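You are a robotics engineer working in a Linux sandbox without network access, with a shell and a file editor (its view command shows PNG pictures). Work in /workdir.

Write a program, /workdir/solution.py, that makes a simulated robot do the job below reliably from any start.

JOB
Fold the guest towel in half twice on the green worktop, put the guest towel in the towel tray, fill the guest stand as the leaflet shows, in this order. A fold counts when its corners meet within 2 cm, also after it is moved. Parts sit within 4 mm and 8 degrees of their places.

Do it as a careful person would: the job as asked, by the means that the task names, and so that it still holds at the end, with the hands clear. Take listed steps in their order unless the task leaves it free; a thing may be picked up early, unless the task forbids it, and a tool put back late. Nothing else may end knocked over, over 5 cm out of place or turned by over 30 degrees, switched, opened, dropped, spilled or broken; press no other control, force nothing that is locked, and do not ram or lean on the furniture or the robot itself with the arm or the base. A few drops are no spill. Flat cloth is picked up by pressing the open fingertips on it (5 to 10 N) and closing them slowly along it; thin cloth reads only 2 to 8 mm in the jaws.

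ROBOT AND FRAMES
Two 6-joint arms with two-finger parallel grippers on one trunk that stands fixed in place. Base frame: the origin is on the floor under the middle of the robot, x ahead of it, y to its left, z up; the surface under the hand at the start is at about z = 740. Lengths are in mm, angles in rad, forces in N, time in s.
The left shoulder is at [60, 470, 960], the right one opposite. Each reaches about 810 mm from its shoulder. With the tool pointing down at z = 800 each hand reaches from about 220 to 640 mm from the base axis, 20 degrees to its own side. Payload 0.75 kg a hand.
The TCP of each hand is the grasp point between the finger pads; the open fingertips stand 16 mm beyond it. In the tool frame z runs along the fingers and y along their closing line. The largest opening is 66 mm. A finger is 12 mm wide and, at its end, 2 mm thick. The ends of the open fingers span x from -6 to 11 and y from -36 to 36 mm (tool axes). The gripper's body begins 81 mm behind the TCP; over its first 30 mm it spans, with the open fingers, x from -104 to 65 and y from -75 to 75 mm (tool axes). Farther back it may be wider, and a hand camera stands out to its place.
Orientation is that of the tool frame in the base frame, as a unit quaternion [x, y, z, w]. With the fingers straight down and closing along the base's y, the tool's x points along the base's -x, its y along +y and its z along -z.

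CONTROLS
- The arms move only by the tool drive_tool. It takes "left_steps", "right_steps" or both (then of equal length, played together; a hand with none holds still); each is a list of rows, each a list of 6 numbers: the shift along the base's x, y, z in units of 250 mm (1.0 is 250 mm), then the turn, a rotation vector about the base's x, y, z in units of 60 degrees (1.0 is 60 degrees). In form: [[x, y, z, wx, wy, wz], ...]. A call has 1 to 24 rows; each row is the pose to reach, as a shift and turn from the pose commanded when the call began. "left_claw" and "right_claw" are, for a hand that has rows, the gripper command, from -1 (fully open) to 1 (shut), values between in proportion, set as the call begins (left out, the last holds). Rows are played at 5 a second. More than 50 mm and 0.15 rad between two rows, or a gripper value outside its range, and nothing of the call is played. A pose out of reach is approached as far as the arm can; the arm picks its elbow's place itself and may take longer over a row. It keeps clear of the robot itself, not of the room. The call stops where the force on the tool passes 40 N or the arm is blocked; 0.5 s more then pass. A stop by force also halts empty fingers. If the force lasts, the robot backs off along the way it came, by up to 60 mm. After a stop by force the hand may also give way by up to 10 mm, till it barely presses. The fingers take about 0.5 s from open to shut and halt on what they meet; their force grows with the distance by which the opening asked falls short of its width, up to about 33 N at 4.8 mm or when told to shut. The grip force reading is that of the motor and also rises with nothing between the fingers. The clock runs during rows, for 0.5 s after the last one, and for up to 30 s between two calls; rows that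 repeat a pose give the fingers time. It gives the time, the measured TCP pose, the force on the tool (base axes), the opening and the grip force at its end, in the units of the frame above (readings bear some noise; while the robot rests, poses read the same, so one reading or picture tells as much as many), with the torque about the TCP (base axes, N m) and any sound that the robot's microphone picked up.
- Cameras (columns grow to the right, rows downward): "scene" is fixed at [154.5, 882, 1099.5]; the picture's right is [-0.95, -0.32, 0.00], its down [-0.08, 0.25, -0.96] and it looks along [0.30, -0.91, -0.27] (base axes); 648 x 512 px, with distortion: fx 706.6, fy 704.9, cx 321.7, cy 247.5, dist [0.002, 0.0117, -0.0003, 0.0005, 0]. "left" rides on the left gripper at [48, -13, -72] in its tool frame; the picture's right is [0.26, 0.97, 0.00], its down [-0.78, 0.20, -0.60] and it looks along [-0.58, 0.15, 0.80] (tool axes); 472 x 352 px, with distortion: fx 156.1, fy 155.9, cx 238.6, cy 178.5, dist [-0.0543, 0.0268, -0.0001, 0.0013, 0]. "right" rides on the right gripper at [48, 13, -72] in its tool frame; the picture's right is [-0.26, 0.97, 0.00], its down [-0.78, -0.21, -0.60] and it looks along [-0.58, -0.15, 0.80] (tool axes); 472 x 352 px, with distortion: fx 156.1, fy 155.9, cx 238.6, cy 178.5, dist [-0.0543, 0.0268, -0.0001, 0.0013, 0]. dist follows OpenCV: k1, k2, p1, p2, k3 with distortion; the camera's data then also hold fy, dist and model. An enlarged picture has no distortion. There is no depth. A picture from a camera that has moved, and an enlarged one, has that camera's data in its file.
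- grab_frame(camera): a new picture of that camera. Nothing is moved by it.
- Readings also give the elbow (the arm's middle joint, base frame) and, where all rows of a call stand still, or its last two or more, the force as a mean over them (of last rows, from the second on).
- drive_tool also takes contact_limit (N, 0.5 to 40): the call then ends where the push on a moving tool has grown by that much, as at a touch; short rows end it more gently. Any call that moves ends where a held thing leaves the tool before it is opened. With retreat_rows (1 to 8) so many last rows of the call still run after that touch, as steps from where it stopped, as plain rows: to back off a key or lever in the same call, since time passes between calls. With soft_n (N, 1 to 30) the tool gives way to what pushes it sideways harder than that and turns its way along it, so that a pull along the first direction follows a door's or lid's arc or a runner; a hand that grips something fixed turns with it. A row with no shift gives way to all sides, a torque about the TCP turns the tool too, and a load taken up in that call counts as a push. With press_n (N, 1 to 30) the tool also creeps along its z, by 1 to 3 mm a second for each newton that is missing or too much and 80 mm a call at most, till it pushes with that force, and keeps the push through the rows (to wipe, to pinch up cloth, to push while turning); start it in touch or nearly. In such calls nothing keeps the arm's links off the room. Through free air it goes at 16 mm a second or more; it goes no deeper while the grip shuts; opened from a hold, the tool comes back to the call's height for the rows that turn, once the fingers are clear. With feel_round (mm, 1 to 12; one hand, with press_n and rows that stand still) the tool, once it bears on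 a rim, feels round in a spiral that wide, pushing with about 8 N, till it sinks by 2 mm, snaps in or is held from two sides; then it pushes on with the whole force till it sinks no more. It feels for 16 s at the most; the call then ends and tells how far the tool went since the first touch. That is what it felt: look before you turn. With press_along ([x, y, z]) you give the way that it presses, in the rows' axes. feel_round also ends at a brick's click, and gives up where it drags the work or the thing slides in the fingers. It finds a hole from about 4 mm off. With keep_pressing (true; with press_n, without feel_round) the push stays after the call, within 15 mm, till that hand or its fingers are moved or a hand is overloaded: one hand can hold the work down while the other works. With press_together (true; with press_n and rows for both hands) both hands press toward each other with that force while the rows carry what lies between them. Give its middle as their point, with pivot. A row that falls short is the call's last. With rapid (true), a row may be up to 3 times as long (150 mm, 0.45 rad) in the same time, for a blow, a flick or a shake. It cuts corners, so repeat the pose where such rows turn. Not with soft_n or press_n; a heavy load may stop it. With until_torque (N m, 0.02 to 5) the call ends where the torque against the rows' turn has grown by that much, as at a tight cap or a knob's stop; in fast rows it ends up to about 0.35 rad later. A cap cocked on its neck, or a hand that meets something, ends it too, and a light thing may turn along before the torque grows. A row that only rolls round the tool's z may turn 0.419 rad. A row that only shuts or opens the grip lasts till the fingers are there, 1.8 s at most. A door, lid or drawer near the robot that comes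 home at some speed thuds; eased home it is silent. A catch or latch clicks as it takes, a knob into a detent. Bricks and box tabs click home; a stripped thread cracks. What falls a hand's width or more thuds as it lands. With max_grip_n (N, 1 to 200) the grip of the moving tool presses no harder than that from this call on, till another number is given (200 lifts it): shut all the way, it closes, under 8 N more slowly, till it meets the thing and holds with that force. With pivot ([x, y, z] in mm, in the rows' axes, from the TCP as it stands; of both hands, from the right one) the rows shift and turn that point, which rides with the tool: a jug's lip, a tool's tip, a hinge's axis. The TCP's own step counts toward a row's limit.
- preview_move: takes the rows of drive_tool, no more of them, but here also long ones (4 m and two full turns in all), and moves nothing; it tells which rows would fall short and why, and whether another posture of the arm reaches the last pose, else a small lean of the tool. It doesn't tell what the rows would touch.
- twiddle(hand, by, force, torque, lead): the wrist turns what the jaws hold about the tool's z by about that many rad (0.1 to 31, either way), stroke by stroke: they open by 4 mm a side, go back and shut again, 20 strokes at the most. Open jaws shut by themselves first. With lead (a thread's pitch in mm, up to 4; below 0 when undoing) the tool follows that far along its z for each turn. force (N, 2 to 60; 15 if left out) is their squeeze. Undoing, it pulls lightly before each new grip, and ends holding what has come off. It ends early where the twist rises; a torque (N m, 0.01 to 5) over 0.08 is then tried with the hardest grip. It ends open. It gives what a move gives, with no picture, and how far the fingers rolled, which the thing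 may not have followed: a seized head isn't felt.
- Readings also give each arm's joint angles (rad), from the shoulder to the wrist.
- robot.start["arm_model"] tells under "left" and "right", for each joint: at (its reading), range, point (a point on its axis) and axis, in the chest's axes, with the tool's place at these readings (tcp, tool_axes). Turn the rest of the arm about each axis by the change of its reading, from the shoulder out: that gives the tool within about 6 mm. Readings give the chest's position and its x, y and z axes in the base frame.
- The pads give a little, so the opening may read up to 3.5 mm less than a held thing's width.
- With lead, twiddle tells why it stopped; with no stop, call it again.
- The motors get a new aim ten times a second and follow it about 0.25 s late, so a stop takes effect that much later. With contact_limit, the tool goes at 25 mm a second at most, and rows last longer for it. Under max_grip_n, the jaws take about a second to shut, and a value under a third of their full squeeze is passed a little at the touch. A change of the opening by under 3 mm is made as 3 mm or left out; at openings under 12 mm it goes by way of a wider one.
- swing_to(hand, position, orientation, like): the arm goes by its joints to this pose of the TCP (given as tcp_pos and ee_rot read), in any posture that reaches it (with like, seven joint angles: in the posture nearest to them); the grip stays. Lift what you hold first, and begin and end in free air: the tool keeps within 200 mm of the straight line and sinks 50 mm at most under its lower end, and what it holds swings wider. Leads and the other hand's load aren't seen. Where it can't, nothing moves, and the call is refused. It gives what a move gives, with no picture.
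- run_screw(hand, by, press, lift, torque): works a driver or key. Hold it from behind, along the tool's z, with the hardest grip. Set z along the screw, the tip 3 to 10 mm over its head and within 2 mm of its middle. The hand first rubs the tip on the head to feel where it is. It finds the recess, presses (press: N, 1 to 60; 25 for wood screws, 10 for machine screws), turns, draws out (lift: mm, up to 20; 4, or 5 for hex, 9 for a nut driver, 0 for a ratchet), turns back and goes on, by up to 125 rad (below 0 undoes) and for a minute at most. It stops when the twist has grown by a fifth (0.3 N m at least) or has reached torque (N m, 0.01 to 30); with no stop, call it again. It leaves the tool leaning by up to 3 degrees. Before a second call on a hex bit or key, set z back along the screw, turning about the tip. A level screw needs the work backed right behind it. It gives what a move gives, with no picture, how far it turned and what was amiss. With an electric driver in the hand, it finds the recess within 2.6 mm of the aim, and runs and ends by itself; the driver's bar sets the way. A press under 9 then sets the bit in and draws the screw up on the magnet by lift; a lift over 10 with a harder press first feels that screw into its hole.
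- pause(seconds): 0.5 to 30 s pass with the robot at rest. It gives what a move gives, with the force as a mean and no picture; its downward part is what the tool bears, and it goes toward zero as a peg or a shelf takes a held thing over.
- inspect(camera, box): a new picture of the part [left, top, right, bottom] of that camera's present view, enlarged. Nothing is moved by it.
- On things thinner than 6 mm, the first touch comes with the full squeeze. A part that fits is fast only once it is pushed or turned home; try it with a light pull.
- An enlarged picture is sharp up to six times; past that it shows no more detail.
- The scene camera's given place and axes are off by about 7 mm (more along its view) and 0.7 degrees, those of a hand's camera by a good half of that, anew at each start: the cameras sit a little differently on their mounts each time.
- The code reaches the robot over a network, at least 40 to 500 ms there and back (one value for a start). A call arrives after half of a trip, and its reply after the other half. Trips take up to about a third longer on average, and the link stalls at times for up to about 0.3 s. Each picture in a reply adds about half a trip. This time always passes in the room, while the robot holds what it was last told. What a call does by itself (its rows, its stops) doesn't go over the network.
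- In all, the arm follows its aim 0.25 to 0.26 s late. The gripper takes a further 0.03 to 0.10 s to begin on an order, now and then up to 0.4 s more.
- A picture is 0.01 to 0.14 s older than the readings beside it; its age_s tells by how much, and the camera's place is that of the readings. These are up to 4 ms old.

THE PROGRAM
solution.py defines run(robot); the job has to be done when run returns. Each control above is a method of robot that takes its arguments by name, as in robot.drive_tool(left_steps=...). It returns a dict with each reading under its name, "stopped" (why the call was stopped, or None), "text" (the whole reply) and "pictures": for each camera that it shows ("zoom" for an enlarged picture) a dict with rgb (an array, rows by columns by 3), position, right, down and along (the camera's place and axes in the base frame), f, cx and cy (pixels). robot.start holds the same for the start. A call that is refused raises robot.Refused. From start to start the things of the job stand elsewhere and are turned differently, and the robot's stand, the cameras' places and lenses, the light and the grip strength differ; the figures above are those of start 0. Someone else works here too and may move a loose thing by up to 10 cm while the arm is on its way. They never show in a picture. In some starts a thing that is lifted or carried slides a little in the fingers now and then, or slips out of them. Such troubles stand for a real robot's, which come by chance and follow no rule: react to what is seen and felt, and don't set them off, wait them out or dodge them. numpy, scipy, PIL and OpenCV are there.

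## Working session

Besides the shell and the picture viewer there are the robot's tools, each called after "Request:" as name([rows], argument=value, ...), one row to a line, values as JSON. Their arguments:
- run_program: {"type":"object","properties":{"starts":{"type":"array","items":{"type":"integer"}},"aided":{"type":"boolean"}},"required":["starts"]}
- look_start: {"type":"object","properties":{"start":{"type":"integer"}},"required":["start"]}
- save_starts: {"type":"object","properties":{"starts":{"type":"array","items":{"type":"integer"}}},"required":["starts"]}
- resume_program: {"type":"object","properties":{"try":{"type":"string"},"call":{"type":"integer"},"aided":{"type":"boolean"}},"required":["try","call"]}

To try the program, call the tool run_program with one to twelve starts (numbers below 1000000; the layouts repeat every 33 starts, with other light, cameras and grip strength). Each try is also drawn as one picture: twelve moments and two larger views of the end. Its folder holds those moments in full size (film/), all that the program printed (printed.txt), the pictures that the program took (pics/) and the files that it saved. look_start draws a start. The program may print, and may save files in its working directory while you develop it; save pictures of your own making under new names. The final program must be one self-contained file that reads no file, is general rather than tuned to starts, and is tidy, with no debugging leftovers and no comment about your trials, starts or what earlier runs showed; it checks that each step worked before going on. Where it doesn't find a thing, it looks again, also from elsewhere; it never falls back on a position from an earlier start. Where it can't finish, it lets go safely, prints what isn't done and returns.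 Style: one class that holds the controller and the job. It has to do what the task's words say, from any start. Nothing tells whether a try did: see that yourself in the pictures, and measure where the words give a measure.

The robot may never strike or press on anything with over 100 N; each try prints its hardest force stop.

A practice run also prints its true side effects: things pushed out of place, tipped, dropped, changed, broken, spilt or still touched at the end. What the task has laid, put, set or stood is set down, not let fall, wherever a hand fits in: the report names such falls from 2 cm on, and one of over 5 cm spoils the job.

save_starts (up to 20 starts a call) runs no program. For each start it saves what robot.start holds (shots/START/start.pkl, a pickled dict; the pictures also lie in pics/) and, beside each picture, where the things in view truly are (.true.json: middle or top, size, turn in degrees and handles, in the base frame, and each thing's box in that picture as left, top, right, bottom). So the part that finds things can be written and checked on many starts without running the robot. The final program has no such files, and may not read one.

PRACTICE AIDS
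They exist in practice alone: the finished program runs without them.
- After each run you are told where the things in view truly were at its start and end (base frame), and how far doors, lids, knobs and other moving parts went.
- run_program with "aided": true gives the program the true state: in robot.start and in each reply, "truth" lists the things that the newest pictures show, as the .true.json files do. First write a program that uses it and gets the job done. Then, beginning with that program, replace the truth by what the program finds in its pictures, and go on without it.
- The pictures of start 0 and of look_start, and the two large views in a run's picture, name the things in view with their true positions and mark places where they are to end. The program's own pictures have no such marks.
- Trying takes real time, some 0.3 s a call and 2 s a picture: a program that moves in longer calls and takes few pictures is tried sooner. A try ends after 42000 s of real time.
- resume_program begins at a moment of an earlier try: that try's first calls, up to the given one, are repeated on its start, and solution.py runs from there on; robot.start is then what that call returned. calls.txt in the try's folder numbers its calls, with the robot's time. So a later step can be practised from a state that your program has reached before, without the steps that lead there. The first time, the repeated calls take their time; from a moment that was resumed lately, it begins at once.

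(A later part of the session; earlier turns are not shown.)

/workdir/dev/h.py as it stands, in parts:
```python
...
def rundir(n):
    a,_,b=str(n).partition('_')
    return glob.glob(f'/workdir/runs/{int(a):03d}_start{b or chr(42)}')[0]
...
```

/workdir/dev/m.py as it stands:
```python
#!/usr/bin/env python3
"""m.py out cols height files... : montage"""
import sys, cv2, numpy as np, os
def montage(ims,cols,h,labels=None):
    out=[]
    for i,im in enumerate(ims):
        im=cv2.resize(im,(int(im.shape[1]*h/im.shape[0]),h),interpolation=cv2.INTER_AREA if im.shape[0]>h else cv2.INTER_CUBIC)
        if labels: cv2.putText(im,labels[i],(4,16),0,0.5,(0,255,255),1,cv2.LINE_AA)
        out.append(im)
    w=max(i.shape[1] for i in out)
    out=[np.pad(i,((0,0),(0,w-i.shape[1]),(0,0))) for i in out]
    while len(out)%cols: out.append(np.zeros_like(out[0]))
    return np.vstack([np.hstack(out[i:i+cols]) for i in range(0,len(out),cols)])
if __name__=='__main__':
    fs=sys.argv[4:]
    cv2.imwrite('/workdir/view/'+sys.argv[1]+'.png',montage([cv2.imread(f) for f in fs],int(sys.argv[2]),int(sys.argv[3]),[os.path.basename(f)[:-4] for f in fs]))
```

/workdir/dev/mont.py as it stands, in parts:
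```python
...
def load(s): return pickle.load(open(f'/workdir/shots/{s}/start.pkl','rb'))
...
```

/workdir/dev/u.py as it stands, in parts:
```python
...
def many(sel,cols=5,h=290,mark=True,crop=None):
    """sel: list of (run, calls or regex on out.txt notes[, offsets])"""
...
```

```bash
cd /workdir/src; cat 20_vision.py
```

```text
    # ------------------------------------------------------------------ pictures

    def picture(self, camera, box=None):
        if box is None:
            return self.develop(camera, self.call("grab_frame", camera=camera)["pictures"][camera])
        return self.develop(camera, self.call("inspect", camera=camera, box=[int(v) for v in box])["pictures"]["zoom"])

    def develop(self, camera, picture):
        """A picture without distortion, its colours named, with what places its camera."""
        focal = np.array([picture["f"], picture.get("fy", picture["f"])])
        view = Bag(camera=camera, focal=focal, centre=np.array([picture["cx"], picture["cy"]]), jitter=np.zeros(6),
                   told_pos=np.array(picture["position"], float), seen=set(),
                   told_rot=turn(rotvec(np.array([picture[axis] for axis in ("right", "down", "along")]))))
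        rgb = picture["rgb"].astype(np.float32)
        if "dist" in picture:
            matrix = np.array([[focal[0], 0, view.centre[0]], [0, focal[1], view.centre[1]], [0, 0, 1]])
            rgb = cv2.undistort(rgb, matrix, np.array(picture["dist"], float))
        light = np.log(cv2.GaussianBlur(rgb, (0, 0), 0.8) + 3)
        tone = np.dstack([light[..., 0] - light[..., 1], light[..., 2] - light[..., 1], light.mean(2)])
        green = self.worktop_green(view, tone)
        view.tone = tone - green
        view.labels = self.name_colours(view.tone)
        red, mid, blue = np.exp(light - np.r_[green[0], 0, green[1]] - green[2]).astype(np.float32).transpose(2, 0, 1)
        view.mix = np.dstack([red - mid, blue - mid, (red + mid + blue) / 3])
        view.lever = np.zeros((6, len(self.estimate)))
        if camera in HANDS:
            view.joints = self.joints(camera)
            view.pivot, view.tool, jac = self.chain(camera, view.joints)
            view.told_pos += view.tool @ self.arms[camera].mount
            view.lever[:, CAMERA_SLOTS[camera]] = self.error_model(view.tool, jac)
        else:
            view.pivot = view.told_pos
            view.lever[:, CAMERA_SLOTS[camera]] = np.eye(6)
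        return self.aim(view)

    def aim(self, view, estimate=None):
        error = view.lever @ (self.estimate if estimate is None else estimate) + view.jitter
        spin = turn(error[3:])
        view.rot, view.pos = view.told_rot @ spin.T, view.pivot + error[:3] + spin @ (view.told_pos - view.pivot)
        return view

    def worktop_green(self, view, tone):
        """The worktop's tone in this picture. At first it is the commonest one in front of the robot."""
        if view.camera not in self.green:
            told = Bag(pos=view.told_pos, rot=view.told_rot, focal=view.focal, centre=view.centre)
            grid = np.stack(np.meshgrid(np.arange(300, 620, 12.0), np.arange(-400, 400, 12.0), TABLE), -1)[:, :, 0]
            tones = sample(tone, project(told, grid)).reshape(-1, 3)
            tones = tones[tones[:, 2] > 3.9]
            self.green[view.camera] = tones[(length(tones[:, None, :2] - tones[:, :2]) < 0.04).sum(1).argmax()]
        tones, green = tone[::3, ::3].reshape(-1, 3), self.green[view.camera]
        for reach in (0.7, 0.5, 0.5):
            alike = (np.abs(tones - green) < (0.05, 0.05, reach)).all(1)
            if alike.mean() > 0.04:
                green = np.median(tones[alike], 0)
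        return green

    @staticmethod
    def name_colours(tone):
        hue = tone[..., :2]
        gaps = []
        for first, last in np.array(list(COLOURS.values()), np.float32):
            along = np.clip((hue - first) @ (last - first) / ((last - first) ** 2).sum(), 0, 1)
            gaps.append(((hue - first - along[..., None] * (last - first)) ** 2).sum(-1))
        labels = np.argmin(gaps, 0).astype(np.uint8)
        limit = np.select([labels == LABEL["pale"], labels == LABEL["green"]], [-0.42, -0.95], -1.5)
        dark = tone[..., 2] < limit
        labels[dark] = LABEL["dark"]
        patches, _ = ndimage.label(cv2.morphologyEx(dark.astype(np.uint8), cv2.MORPH_OPEN, np.ones((4, 4))))
        rim = np.unique(np.r_[patches[1], patches[-2], patches[:, 1], patches[:, -2]])
        labels[grow(np.isin(patches, rim[rim > 0]), 1.5)] = LABEL["hidden"]
        return labels

    @staticmethod
    def from_above(view, z=TABLE):
        """The picture's colour labels on the map, as if all lay at height z."""
        ground = np.c_[view.rot[:, :2] * CELL, view.rot @ (at(MAP_CORNER, z) - view.pos)]
        seen = np.indices(MAP_SHAPE).transpose(1, 2, 0) @ ground[:, :2].T + ground[:, 2]
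        pixels = seen[..., :2] / np.maximum(seen[..., 2:], 1e-3) * view.focal + view.centre
        return sample(view.labels, np.clip(pixels, -9, 9000), outside=LABEL["hidden"])

    def find_mount(self, hand, sightings):
        """Where the hand's camera really sits, from the fingertips' corners at several openings."""
        rays, offsets = [], []
        for view, opening in sightings:
            rot, pos = view.told_rot @ view.tool, (view.told_pos - view.pivot) @ view.tool
            told = Bag(rot=rot, pos=pos, focal=view.focal, centre=view.centre)
            rows, columns = np.nonzero(grow(view.labels == LABEL["hidden"], 3) & (view.tone[..., 2] < -0.75))
            pixels = np.c_[columns, rows]
            for side in (-1, 1):
                corner = np.array([6.0, side * (opening / 2 + 0.3), TIP])
                outward = np.array([-0.6 * side, -0.8])
                near = pixels[length(pixels - project(told, corner)) < 0.11 * view.focal[0]]
                if len(near):
                    pixel = near[np.argmax(near @ outward)] + 0.5 * outward
                    ray = unit(np.r_[(pixel - view.centre) / view.focal, 1.0] @ rot)
                    rays.append(np.eye(3) - np.outer(ray, ray))
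                    offsets.append(rays[-1] @ (corner - pos))
        shift, trust = np.zeros(3), np.ones(len(rays))
        for scale in (4, 2, 1, 0.7, 0.7):
            shift = np.linalg.solve(np.tensordot(trust, rays, 1) + 0.003 * np.eye(3), trust @ offsets)
            trust = 1 / (1 + (length(rays @ shift - offsets) / scale) ** 2) ** 2
        self.arms[hand].mount += shift
        for view, _ in sightings:
            view.told_pos += view.tool @ shift
        return trust.sum() > 0.55 * 2 * len(sightings)

    # ------------------------------------------------------------------ finding things

    def place_of(self, thing, estimate=None):
        x, y, yaw = (self.estimate if estimate is None else estimate)[thing.slots]
        return np.array([x, y, thing.base]), turn(UP * yaw)

    def assume(self, thing, place, doubt):
        self.estimate[thing.slots] = *place.pos[:2], place.yaw
        self.spread[thing.slots], self.spread[:, thing.slots] = 0, 0
        self.spread[thing.slots, thing.slots] = np.square([doubt, doubt, doubt / 40])
        thing.base, thing.known = place.pos[2], True

    def reseat(self):
        """Takes the parts in the stand to be where the stand has them."""
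        for thing in self.things.values():
            if thing.seated:
                self.assume(thing, self.seat_of(thing), 1.5)

    def shows(self, view, thing):
        """Whether the picture has the thing's colours where it is thought to be."""
        pos, rot = self.place_of(thing)
        labels = view.labels[paint(view.labels.shape, [project(view, pos + piece @ rot.T) for piece in thing.pieces])]
        own, alike = (np.isin(labels, [LABEL[name] for name in names]).sum()
                      for names in (thing.colours, thing.colours + thing.trim + thing.blends + thing.load))
        return min(own / 0.2, alike / 0.65) >= (labels != LABEL["hidden"]).sum() - 20

    def match(self, view, above, thing, guess, yaws):
        """Slides the thing's outline over the map near a guess. Returns its best score and place."""
        def worth(*values):
            table = np.full(len(LABEL), values[0], np.float32)
            for names, value in zip((thing.trim + thing.blends + thing.load, thing.colours, ["green"], ["hidden"]), values[1:]):
                table[[LABEL[name] for name in names]] = value
            return table

        best = (-1.0, None)
        for yaw in yaws:
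            shadows = [to_cells(on_level(view, project(view, at(guess, thing.base) + piece @ turn(UP * yaw).T), TABLE))
                       for piece in thing.pieces]
            low = np.vstack(shadows).min(0).astype(int) - 6
            size = np.vstack(shadows).max(0).astype(int) + 7 - low
            if size.max() > 260:
                break
            inside = paint(size, [(shadow - low)[:, ::-1] for shadow in shadows])
            around = grow(inside, 5) & ~grow(inside, 1)
            slack = 8 + size.max() // 5
            window = sample(above, (np.indices(size + 2 * slack).T + low - slack)[..., ::-1], outside=LABEL["hidden"]).T
            scores = sum(cv2.matchTemplate(table[window], (mask * share / mask.sum()).astype(np.float32), cv2.TM_CCORR)
                         for table, mask, share in ((worth(-0.3, 0.5, 1, -1, 0), inside, 0.65),
                                                    (worth(0, -0.1, -1, 1, 0), around, 0.35)))
            cell = np.array(np.unravel_index(scores.argmax(), scores.shape))
            if scores.max() > best[0]:
                shrink = 1 - (thing.base + thing.pieces[-1][-1, 2] / 2 - TABLE) / (view.pos[2] - TABLE)
                best = (scores.max(), np.r_[guess[:2] + (cell - slack) * CELL * shrink, yaw])
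        return best

    def spot(self, view, above, thing):
        """The best match of a thing among the patches of its colour."""
        mask = np.isin(above, [LABEL[name] for name in thing.colours]).astype(np.uint8)
        mask = cv2.morphologyEx(mask, cv2.MORPH_OPEN, np.ones((3, 3)))
        count, _, stats, middles = cv2.connectedComponentsWithStats(mask)
        points = np.vstack(thing.pieces)
        width, depth, height = np.ptp(points, axis=0)
        best = (-1.0, None)
        for area, middle in zip(stats[1:, 4] * CELL ** 2, from_cells(middles[1:, ::-1])):
            rise = (thing.base + height / 2 - TABLE) / (view.pos[2] - TABLE)
            slope = length(middle - view.pos[:2]) / (view.pos[2] - TABLE)
            expected = (width * depth + width * height * slope) / (1 - rise) ** 2
            if rise > 0.7 or slope > 3.5 or not 0.15 < area / expected < 2.5:
                continue
            guess = middle + (view.pos[:2] - middle) * rise
            found = self.match(view, above, thing, guess, np.arange(-np.pi, 0, 0.2) if thing.turns else [0.0])
            if found[0] > 0.3:
                yaws = found[1][2] + np.arange(-0.12, 0.13, 0.04) if thing.turns else [0.0]
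                best = max(best, self.match(view, above, thing, found[1], yaws), key=lambda pair: pair[0])
        return best

    def edges(self, view, thing, pos, rot, reach, cover, lenience=0.0):
        """Searches across the thing's outline for its edges in the picture.

        Returns the outline's points in the thing's frame, their normals in the picture, the pixels of their
        edges, which of them are rims of pockets, and the share of the visible outline that was found.
        """
        pieces = thing.pieces
        if thing.seated and thing.seat[0] == "stand":
            pieces = [np.c_[piece[:, :2], np.maximum(piece[:, 2], STAND_TOP - POCKET_FLOOR)] for piece in pieces]
        hulls = [project(view, pos + piece @ rot.T) for piece in pieces]
        points, normals, pocket = [], [], []
        for i, piece in enumerate(pieces + thing.pockets):
            pixels = project(view, pos + piece @ rot.T)
            order = cv2.convexHull(pixels.astype(np.float32), returnPoints=False)[:, 0]
            order = np.r_[order, order[0]]
            sides = np.diff(pixels[order], axis=0)
            way = np.r_[0, np.cumsum(length(sides) + 1e-9)]
            stops = np.linspace(0, way[-1], int(np.clip(way[-1] / 3, 12, 40 if i else 90)), endpoint=False)
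            local = np.stack([np.interp(stops, way, column) for column in piece[order].T], 1)
            outward = unit(sides[np.searchsorted(way, stops, "right") - 1] @ [[0, -1], [1, 0]])
            if i < len(hulls) > 1:
                beside = project(view, pos + local @ rot.T) + outward
                clear = ~sample(paint(view.labels.shape, hulls[:i] + hulls[i + 1:]).astype(np.uint8), beside[None])[0]\
                    .astype(bool)
                local, outward = local[clear], outward[clear]
            points.append(local), normals.append(outward), pocket.append(np.full(len(local), i >= len(hulls)))
        points, normals, pocket = np.vstack(points), np.vstack(normals), np.concatenate(pocket)
        pixels = project(view, pos + points @ rot.T)
        steps = np.arange(-reach - 3, reach + 3.1, 0.5)
        lines = pixels[:, None] + steps[:, None] * normals[:, None]
        mix, labels = sample(view.mix, lines, True), sample(view.labels, lines, outside=LABEL["hidden"])
        blocked = labels == LABEL["hidden"]
        if cover is not None:
            blocked |= sample(cover.astype(np.uint8), lines) > 0
        own = np.isin(labels, [LABEL[name] for name in thing.colours + thing.trim])
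        alike = own | np.isin(labels, [LABEL[name] for name in thing.blends])
        change = (mix[:, 8:-4] - mix[:, 4:-8]) / (mix[..., 2].mean(1) + 0.05)[:, None, None]
        strength = np.where(pocket[:, None], 0.6 * change[..., 2], length(change * [1, 1, 0.35]))
        free = ~(blocked[:, :-12] | blocked[:, 6:-6] | blocked[:, 12:])
        peaks = (strength == ndimage.maximum_filter1d(strength, 3, axis=1)) & alike[:, 1:-11] & free
        peaks[:, [0, -1]] = False
        worth = strength * peaks * np.where(own[:, 11:-1] == pocket[:, None], 1, lenience)
        best = (worth * (1 - 0.5 * (steps[6:-6] / reach) ** 2)).argmax(1).clip(1, len(steps) - 14)
        before, peak, after = (strength[np.arange(len(best)), best + k] for k in (-1, 0, 1))
        found = worth[np.arange(len(best)), best] > 0.045
        offset = steps[6:-6][best] + 0.25 * (after - before) / np.maximum(2 * peak - before - after, 1e-6)
        return Bag(points=points[found], normals=normals[found], pocket=pocket[found],
                   pixels=(pixels + offset[:, None] * normals)[found],
                   share=found.sum() / max(free[:, len(steps) // 2 - 6].sum(), 1))

    @staticmethod
    def edge_misses(view, edges, pos, rot):
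        """How far the edges lie outside the outline in mm, and how that falls as its points shift."""
        points = pos + edges.points @ rot.T
        seen = (points - view.pos) @ view.rot.T
        scale = np.maximum(seen[:, 2], 5.0) / view.focal[0]
        misses = ((edges.pixels - project(view, points)) * edges.normals).sum(1) * scale
        slopes = np.c_[edges.normals, -(edges.normals * seen[:, :2]).sum(1) / np.maximum(seen[:, 2], 5.0)] @ view.rot
        return points, misses, slopes, np.hypot(0.35 * scale, 0.25)

    def study(self, view, search=()):
        """Fits the things' outlines in a picture, and so corrects their places and the camera's."""
        self.reseat()
        above = self.from_above(self.aim(view))
        size = len(self.estimate)
        prior = np.r_[self.estimate, np.zeros(6)]
        spread = np.zeros((size + 6, size + 6))
        spread[:size, :size] = self.spread
        spread[size:, size:] = np.diag(np.square([.3, .3, .3, .001, .001, .001])) * (view.camera in HANDS or 0.01)
        if view.camera in HANDS:
            arm, joints = self.arms[view.camera], CAMERA_SLOTS[view.camera][:6]
            if arm.looked_from is not None:
                spread[joints, joints] += 0.003 ** 2 * min(length(view.joints - arm.looked_from), 1.5)
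            arm.looked_from = view.joints
        spotted = self.spot_all(view, above, search)
        for name, place in spotted.items():
            thing = self.things[name]
            if not thing.known:
                prior[thing.slots] = place
                spread[thing.slots], spread[:, thing.slots] = 0, 0
                spread[thing.slots, thing.slots] = 50 ** 2, 50 ** 2, 0.3 ** 2
            elif thing.turns:
                place[2] = prior[thing.slots[2]] + wrap(place[2] - prior[thing.slots[2]], np.pi)
        things = [thing for thing in self.things.values() if thing.name in spotted or thing.known]
        state, jumps = prior.copy(), {name: 20.0 for name in spotted}
        for stage, reach in enumerate((3.5, 3.0, 2.0, 1.5)):
            places = {thing.name: self.place_of(thing, state) for thing in things}
            if stage == 0:
                places.update({name: (at(p, self.things[name].base), turn(UP * p[2])) for name, p in spotted.items()})
            found = self.all_edges(view, [t for t in things if stage > 1 or t.name in spotted], places, reach)
            for k in range(6 if stage == 0 else 3):
                state, after = self.adjust(view, found, state, prior, spread, jumps, 0 if stage + k < 4 else 1)
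        self.estimate, self.spread = state[:size], after[:size, :size]
        for name, edges in found.items():
            if edges.fit > 0.5:
                self.things[name].known = True
                view.seen.add(name)
        view.fitted = found  # DEBUG
        return view

    def spot_all(self, view, above, names):
        spotted = {}
        busy = [held.thing.name for held in self.held.values()]
        matches = {name: self.spot(view, above, self.things[name]) for name in names
                   if name not in busy and not self.things[name].seated}
        for name, (score, place) in sorted(matches.items(), key=lambda item: -item[1][0]):
            thing = self.things[name]
            near = place is not None and length(place[:2] - self.estimate[thing.slots[:2]]) < (130 if thing.load else 45)
            needed = 0.5 if near else 0.75 if thing.known else 0.66
            if score > needed and all(length(place[:2] - other[:2]) > 22 for other in spotted.values()):
                spotted[name] = place
        return spotted

    def all_edges(self, view, things, places, reach):
        shadows = {name: [project(view, pos + piece @ rot.T) for piece in self.things[name].pieces]
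                   for name, (pos, rot) in places.items() if (pos - view.pos) @ view.rot[2] > 60}
        found = {}
        for thing in things:
            if thing.name in shadows:
                pos, rot = places[thing.name]
                cover = paint(view.labels.shape, [shadow for name in shadows for shadow in shadows[name]
                                                  if name not in (thing.name, "stand", "tray")])
                pixel = view.focal[0] / length(pos - view.pos)
                edges = self.edges(view, thing, pos, rot, np.ceil(reach * np.clip(1.6 * pixel, 1, 3)), cover)
                if len(edges.points) >= 8 and edges.share > 0.4:
                    found[thing.name] = edges
        return found

    def adjust(self, view, found, state, prior, spread, jumps, strict):
        """One Gauss-Newton step. A thing that disagrees with the rest is taken to have been moved."""
        size = len(self.estimate)
        spread, lever = spread.copy(), np.c_[view.lever, np.eye(6)]
        information, pull = np.zeros_like(spread), np.zeros(size + 6)
        for name, edges in found.items():
            thing = self.things[name]
            pos, rot = self.place_of(thing, state)
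            points, misses, slopes, noise = self.edge_misses(view, edges, pos, rot)
            rows = -np.c_[slopes, np.cross(points - view.pivot - lever[:3] @ state, slopes)] @ lever
            rows[:, thing.slots] = np.c_[slopes[:, :2], np.cross(points - pos, slopes)[:, 2] * thing.turns]
            swell = np.c_[edges.pocket, ~edges.pocket] * noise[:, None]
            weights = min(1.0, (60 if thing.pockets else 14) / len(misses)) / noise ** 2
            if strict:
                close = 1 / (1 + ((misses - np.median(misses)) / noise / 2) ** 2) ** 2
                edges.fit, edges.misses = edges.share * (close > 0.25).mean(), misses
                weights = weights * close
            weights = np.diag(weights) - (weights[:, None] * swell) @ np.linalg.solve(
                swell.T @ (weights[:, None] * swell) + np.eye(2) / 2, swell.T * weights)
            information += rows.T @ weights @ rows
            pull += rows.T @ weights @ (misses + rows @ (state - prior))
            spread[thing.slots, thing.slots] += jumps.setdefault(name, 2.0) ** 2 * np.array([1, 1, 4e-4])
        gain = np.linalg.inv(np.eye(size + 6) + information @ spread)
        force = gain @ pull
        for name in found:
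            jumps[name] = max(0.3 * jumps[name] ** 2 * length(force[self.things[name].slots] * [1, 1, 0.02]), 0.05)
        state = prior + spread @ force
        view.jitter = state[size:]
        self.aim(view, state[:size])
        after = spread @ gain
        return state, (after + after.T) / 2

    @staticmethod
    def held_pose(held, slip):
        """The part's pose in the tool frame, once it has slipped forward, sideways and up, and turned on the pads."""
        rot = turn([0, held.tilt + slip[3], 0]) @ np.diag([-1.0, 1.0, -1.0]) @ turn(UP * held.yaw)
        pinch = held.pinch + turn([0, held.tilt, 0]) @ (slip[:3] * [-1, 1, -1])
        return pinch - held.thing.pinch[0] * rot[:, 2], rot

    def fit_held(self, view, held):
        """Finds how the part sits between the fingers, and hides it in the picture."""
        inner = Bag(**{**vars(view), "pos": (view.told_pos - view.pivot) @ view.tool, "rot": view.told_rot @ view.tool})
        fingers = hand_shape(self.width(view.camera))[:FINGER_POINTS].reshape(2, -1, 3)
        cover = paint(view.labels.shape, [project(inner, finger[finger[:, 2] > -40]) for finger in fingers])
        if held.thing.colours == ["dark"]:
            inner.labels = np.where(view.labels == LABEL["hidden"], LABEL["dark"], view.labels).astype(np.uint8)
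        doubt, axes = np.array([0.8, 0.5, 2, 0.015, 0.25]), turn([0, held.tilt, 0]) * [-1, 1, -1]
        fits = []
        for slide, swing in box_points((0, -7, 7), (0, -0.2, 0.2, -0.45, 0.45), 0)[:, :2]:
            slip = held.slip + [0, 0, slide, swing, 0]
            for reach in (7, 4, 2):
                edges = self.edges(inner, held.thing, *self.held_pose(held, slip), reach, cover, 0.6)
                for scale in (reach, reach / 2):
                    pos, rot = self.held_pose(held, slip)
                    points, misses, slopes, noise = self.edge_misses(inner, edges, pos, rot)
                    swings = np.cross(points - pos - held.thing.pinch[0] * rot[:, 2], slopes)[:, 1]
                    rows, misses = np.c_[slopes @ axes, swings, np.ones(len(misses))], misses - slip[4]
                    close = 1 / (1 + (misses / noise / scale) ** 2) ** 2
                    weighted = rows.T * close / noise ** 2 * min(1, 20 / max(len(misses), 1))
                    firmness = 1 / (doubt ** 2 + 0.25 * slip ** 2)
                    slip = slip + np.linalg.solve(weighted @ rows + np.diag(firmness), weighted @ misses - slip * firmness)
            jump = length((slip - held.slip)[:4] * [1, 1, 1, 40])
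            fits.append((edges.share * np.sqrt(close).sum() / max(len(close), 12) - 0.005 * jump, slip, edges))
        score, slip, edges = max(fits, key=lambda fit: fit[0])
        held.debug = (slip, len(edges.points), edges.share, score, edges.pixels, inner, cover)  # DEBUG
        if score > (0.58 if held.thing.glossy else 0.25):
            held.slip = slip
            held.pos, held.rot = self.held_pose(held, slip)
        outline = [project(inner, held.pos + piece @ held.rot.T) for piece in held.thing.pieces]
        view.labels[grow(paint(view.labels.shape, outline), 2)] = LABEL["hidden"]

    def look(self, hand, search=()):
        view = self.picture(hand)
        if hand in self.held:
            self.fit_held(view, self.held[hand])
        return self.study(view, search)
```

```bash
cd /workdir/runs; for d in 0*; do [ -f $d/out.txt ] || continue; n=$(grep -c "^PLAN" $d/out.txt); [ $n -gt 0 ] && echo "$d $n"; done | awk '{split($1,a,"_"); n[a[1]]+=$2; c[a[1]]++} END{for(k in n) printf "%s:%d/%d ",k,n[k],c[k]}'; echo; grep -B1 -A2 "Trying again.*\(left the tool\|slipped out\|turned in\)" 0*/out.txt | cut -c1-150 | grep -v "^--" | head -70
```

```text
030:88/8 040:4/1 031:17/4 050:4/1 041:4/1 032:33/6 060:23/6 051:4/1 042:4/1 033:29/6 052:127/6 043:4/1 034:29/6 044:4/1 035:29/6 045:4/1 036:28/6 055:66/6 046:4/1 037:75/12 047:4/1 038:4/1 048:4/1 039:4/1 049:4/1 
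032_start22/out.txt-  STOP 90 row 6 (left hand): the held thing left the tool; the commanded p
032_start22/out.txt:Trying again: stopped in row 6 (left hand): the held thing left the tool; the commanded pose is now the measured one
032_start22/out.txt-PLAN 132.6 soap left 9.8 0.33 None
032_start22/out.txt-   sunk 1.9
036_start22/out.txt-  STOP 55 row 6 (left hand): the held thing left the tool; the commanded p
036_start22/out.txt:Trying again: stopped in row 6 (left hand): the held thing left the tool; the commanded pose is now the measured one
036_start22/out.txt-Traceback (most recent call last):
036_start22/out.txt-  File "/workdir/dev/h.py", line 52, in harness
037_start18/out.txt-PLAN 95.1 red miniature left 12.2 0.44 None
037_start18/out.txt:Trying again: the red miniature has turned in the fingers
037_start18/out.txt-PLAN 119.6 red miniature left 12.5 0.33 None
037_start18/out.txt-   sunk -0.4
052_start40/out.txt-   sunk 5.7
052_start40/out.txt:Trying again: the pot lid has turned in the fingers
052_start40/out.txt-PLAN 1234.9 pot lid left 12.6 0.06 None
052_start40/out.txt-   sunk 0.6
055_start35/out.txt-   sunk 5.1
055_start35/out.txt:Trying again: the tumbler cover has turned in the fingers
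055_start35/out.txt-PLAN 817.9 tumbler cover left 12.6 0.05 tumbler
055_start35/out.txt-   sunk 0.7
055_start46/out.txt-  STOP 70 row 10 (left hand): the held thing left the tool; the commanded 
055_start46/out.txt:Trying again: stopped in row 10 (left hand): the held thing left the tool; the commanded pose is now the measured one
055_start46/out.txt-PLAN 103.3 soap left 6.6 0.11 None
055_start46/out.txt-   sunk 1.0
```

```bash
cd /workdir/dev; head -12 ../runs/036_start22/out.txt | cut -c1-200; python3 - <<'E'
import pickle,h
st,log=pickle.load(open(h.rundir('36_22')+'/log.pkl','rb'))
import re
name=re.findall(r'PLAN \S+ (.*?) left',open(h.rundir('36_22')+'/out.txt').read())[-1]
last=None
for i,l in enumerate(log):
    if 53<=i<=57 and l[0]=='drive_tool': print(i+1,l[4]['clock'],l[4]['left_tcp_pos'])
    for t in l[2].get('truth') or []:
        if t['name']==name and i>50:
            d={k:v for k,v in t.items() if k not in('box','name')}
            if d!=last: print(i+1,l[4]['clock'],l[1],d)
            last=d
print(len(log),[i+1 for i,l in enumerate(log) if i>54 and any(t['name']==name for t in l[2].get('truth') or [])])
E
cat p1.py; sed -n 14,70p h.py
```

```text
PLAN 26.2 purple miniature left 13.5 0.33 None
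   sunk 0.2
PLAN 57.8 blue miniature left 13.6 0.44 None
  STOP 55 row 6 (left hand): the held thing left the tool; the commanded p
Trying again: stopped in row 6 (left hand): the held thing left the tool; the commanded pose is now the measured one
Traceback (most recent call last):
  File "/workdir/dev/h.py", line 52, in harness
    try: fn(x)
         ~~^^^
  File "solution.py", line 1824, in exp
    j.bench=j.choose_bench(); notes(j); j.clear_bench()
                                        ~~~~~~~~~~~~~^^
52 69.5 {'left_steps': [[-0.00506, -0.00017, -0.00191, -0.00144, 0.00743, 0.00324], [-0.00506, -0.00017, -0.00191, -0.00144, 0.00743, 0.00324]]} {'centre': [562.0, 58.0, 777.0], 'size': [26.0, 26.0, 75.0], 'yaw': 40.0, 'tilt': 0, 'foot_top_z': [740.0, 815.0]}
54 73.1 [558.3, 48.0, 784.5]
54 73.1 {'left_steps': [[0.0, 0.0, 0.0, 0.0, 0.0, 0.0], [0.0, 0.0, 0.0, 0.0, 0.0, 0.0], [0.0, 0.0, 0.0, 0.0, 0.0, 0.0], [0.0, 0.0, 0.0, 0.0, 0.0, 0.0], [0.0, 0.0, 0.0, 0.0, 0.0, 0.0]], 'left_claw': 1.0} {'centre': [561.0, 57.0, 778.0], 'size': [26.0, 26.0, 75.0], 'yaw': 40.0, 'tilt': 0, 'foot_top_z': [740.0, 815.0]}
55 74.9 [560.0, 51.7, 884.8]
55 74.9 {'left_steps': [[0.01124, -0.00784, 0.12691, -0.01332, -0.01631, 0.00263], [0.02249, -0.01568, 0.25382, -0.02664, -0.03262, 0.00526], [0.02209, -0.01092, 0.39243, -0.02565, -0.03365, 0.0114], [0.02158, -0.00598, 0.53102, -0.02502, -0.03449, 0.0185], [0.00408, 0.13077, 0.51154, -0.01897, -0.0272, 0.04617], [-0.01395, 0.25493, 0.50978, -0.01882, -0.02609, 0.07243], [-0.03177, 0.37934, 0.50818, -0.01863, -0.02484, 0.09992], [-0.04946, 0.50394, 0.50673, -0.01833, -0.02347, 0.12827], [-0.06708, 0.62871, 0.50543, -0.01791, -0.02198, 0.15727], [-0.08467, 0.7536, 0.50426, -0.01735, -0.02037, 0.18678], [-0.10227, 0.8786, 0.50323, -0.01666, -0.01863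, 0.21673], [-0.11991, 1.00368, 0.50234, -0.01586, -0.01675, 0.24705], [-0.13762, 1.1288, 0.50159, -0.01497, -0.01471, 0.2777], [-0.15542, 1.25388, 0.50097, -0.01404, -0.01246, 0.3086], [-0.17327, 1.37898, 0.50051, -0.01306, -0.01011, 0.33981], [-0.19119, 1.50402, 0.50022, -0.01208, -0.00763, 0.37127], [-0.19119, 1.50402, 0.50022, -0.01208, -0.00763, 0.37127], [-0.19119, 1.50402, 0.50022, -0.01208, -0.00763, 0.37127]]} {'centre': [553.0, -5.0, 755.0], 'size': [26.0, 26.0, 75.0], 'yaw': -14.0, 'tilt': 86, 'foot_top_z': [736.0, 775.0]}
56 76.4 [560.1, 50.7, 885.2]
57 79.0 [332.2, 220.3, 970.5]
74 [56, 57, 58, 59, 60, 61, 62, 63, 64, 65, 66, 67, 68, 69, 70, 71, 72, 73, 74]
def exp(x):
    j=begin(x); print(x.tag(),[n for n,t in j.things.items() if not t.known])
    watch(j)
    for n in PARTS:
        try: j.seat_part(j.things[n])
        except Trouble as e:
            print(x.tag(),'TROUBLE',e)
            if j.held: return
    j.rest(*HANDS)
class Proxy:
    def __init__(s,robot,replay=None,upto=None):
        s.live=robot; s.log=[]; s.old=[]; s.t0=time.time(); s.state=None
        s.Refused=robot.Refused if robot is not None else RuntimeError
        if replay:
            st,log=pickle.load(open(rundir(replay)+'/log.pkl','rb')); s.start=unstrip(st); s.old=log[:upto]
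        else: s.start=robot.start
        s.last=s.state=s.start; s.truths={}; s.note(s.start)
    def note(s,r):
        for t in r.get('truth',[]): s.truths.setdefault(t['name'],{}).update(t)
    def __getattr__(s,name):
        def f(**k):
            n=len(s.log)
            if n<len(s.old):
                if s.old[n][0]!=name: print('REPLAY DIVERGED at',n+1,s.old[n][0],name); raise EndOfLog
                r=unstrip(s.old[n][2]); k=s.old[n][1]
            elif s.live is None: raise EndOfLog
            else: r=getattr(s.live,name)(**k)
            if 'clock' in r: s.state=r
            s.last=r; s.note(r)
            s.log.append((name,k,strip(r),None,{a:b for a,b in s.state.items() if a not in('pictures','truth','text')}))
            if 'out of reach' in r.get('text','') and s.__dict__.setdefault('shorts',0)<6: s.shorts+=1; print('  SHORT',n+1,[t[:1]+t[t.index('(row'):].replace('(1 is at the shoulder)','')[:80] for t in r['text'].split('\n') if 'out of reach' in t and '(row' in t])
            if r.get('stopped'): print('  STOP',n+1,r['stopped'][11:75])
            return r
        return f
    def save(s): pickle.dump((strip(s.start),s.log),open('log.pkl','wb'))
    def tag(s): return '[%d t%.0f r%.0f]'%(len(s.log),s.state['clock'],time.time()-s.t0)
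    def corners(s): return np.array(s.truths['guest towel']['own_corners'])
    def tw(s,tag=''):
        t=s.truths['guest towel']; print(s.tag(),tag,'towel',np.array(t['own_corners']).astype(int).tolist(),t['lies_open'],{k:v for k,v in t.items() if k not in('own_corners','lies_open','name','corners','centre','top_z','box')} or '')
        return s.corners()
    def szoom(s,P,r=250):
        p=s.start['pictures']['scene']; q=np.array([p['right'],p['down'],p['along']])@(np.array(P)-p['position']); u=q[:2]/q[2]*p['f']+[p['cx'],p['cy']]; w=r*p['f']/q[2]
        b=np.clip([u[0]-w*1.26,u[1]-w,u[0]+w*1.26,u[1]+w],0,[648,512,648,512])
        return s.inspect(camera='scene',box=[int(v) for v in b])
def harness(robot,fn,replay=None,upto=None):
    import sys,io
    x=Proxy(robot,replay,upto); out=sys.stdout; sys.stdout=open('out.txt','w',buffering=1)
    try: fn(x)
    except Exception: traceback.print_exc(file=sys.stdout)
    finally:
        print(x.tag(),'end'); sys.stdout=out; x.save()

NAME={'stand':'guest stand','tray':'towel tray','soap':'wrapped guest soap','tumbler':'guest tumbler'}
def frame(j):
    """function mapping true positions into the program's frame"""
    A=[];B=[]
    for n,t in j.things.items():
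        tt=j.robot.truths.get(NAME.get(n,n))
        if t.known and tt: A.append(j.estimate[t.slots[:2]]); B.append(tt.get('centre',tt.get('top'))[:2])
    A=np.array(A);B=np.array(B); k=np.linalg.norm(A-B-np.median(A-B,0),axis=1)<10; A=A[k];B=B[k]
    a=A-A.mean(0); b=B-B.mean(0); th=np.arctan2((b[:,0]*a[:,1]-b[:,1]*a[:,0]).sum(),(a*b).sum())
    R=cv2.Rodrigues(np.array([0,0,th]))[0]
    return lambda P:(np.array(P,float)-np.r_[B.mean(0),0])@R.T+np.r_[A.mean(0),0]
```

```bash
cd /workdir/dev; python3 - <<'E'
import pickle,h
from u import many
for r,name,a in(('36_22','blue miniature',55),('32_22','wrapped guest soap',89),('55_46','wrapped guest soap',69)):
  st,log=pickle.load(open(h.rundir(r)+'/log.pkl','rb')); last=None
  for i,l in enumerate(log[:a+22]):
    for t in l[2].get('truth') or []:
        if t['name']==name and i>=a-1:
            d=[t['centre'],t['yaw'],t['tilt']]
            if d!=last: print(r,i+1,l[4]['clock'],d,l[4]['left_tcp_pos'])
            last=d
st,log=pickle.load(open(h.rundir('36_22')+'/log.pkl','rb'))
c=[i+1 for i,l in enumerate(log) if i>54 and l[0]=='grab_frame']
many([('36_22',c)],6,230)
E
```

```text
36_22 55 74.9 [[553.0, -5.0, 755.0], -14.0, 86] [560.0, 51.7, 884.8]
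32_22 89 125.5 [[378.0, -14.0, 754.0], 127.0, 0] [374.1, -21.4, 772.8]
32_22 90 127.3 [[375.0, -13.0, 754.0], 117.0, 0] [375.2, -19.0, 866.1]
32_22 104 149.5 [[374.0, -14.0, 754.0], 117.0, 0] [369.3, -19.8, 773.4]
32_22 105 154.2 [[316.0, 439.0, 871.0], 88.0, 3] [310.1, 443.4, 888.1]
32_22 107 157.1 [[313.0, 447.0, 770.0], 88.0, 0] [307.7, 446.5, 789.2]
32_22 109 158.9 [[315.0, 447.0, 758.0], 88.0, 0] [310.2, 445.7, 777.2]
32_22 110 160.1 [[315.0, 448.0, 754.0], 88.0, 0] [310.2, 446.3, 773.5]
32_22 111 161.4 [[315.0, 447.0, 754.0], 88.0, 0] [310.2, 446.2, 773.5]
55_46 69 95.3 [[497.0, 28.0, 754.0], -79.0, 0] [495.2, 32.4, 768.5]
55_46 70 98.8 [[511.0, 103.0, 754.0], -40.0, 0] [519.3, 123.8, 878.5]
55_46 84 119.1 [[510.0, 101.0, 754.0], -40.0, 0] [511.7, 101.8, 776.5]
55_46 85 123.3 [[393.0, 454.0, 871.0], -84.0, 2] [392.8, 452.6, 893.7]
55_46 87 126.2 [[384.0, 459.0, 772.0], -84.0, 0] [384.1, 456.4, 794.7]
55_46 89 128.0 [[386.0, 459.0, 758.0], -84.0, 0] [386.2, 456.2, 780.7]
55_46 90 129.0 [[386.0, 457.0, 759.0], -84.0, 1] [386.6, 454.3, 780.6]
55_46 91 130.2 [[386.0, 458.0, 755.0], -84.0, 1] [386.4, 454.8, 776.7]
```

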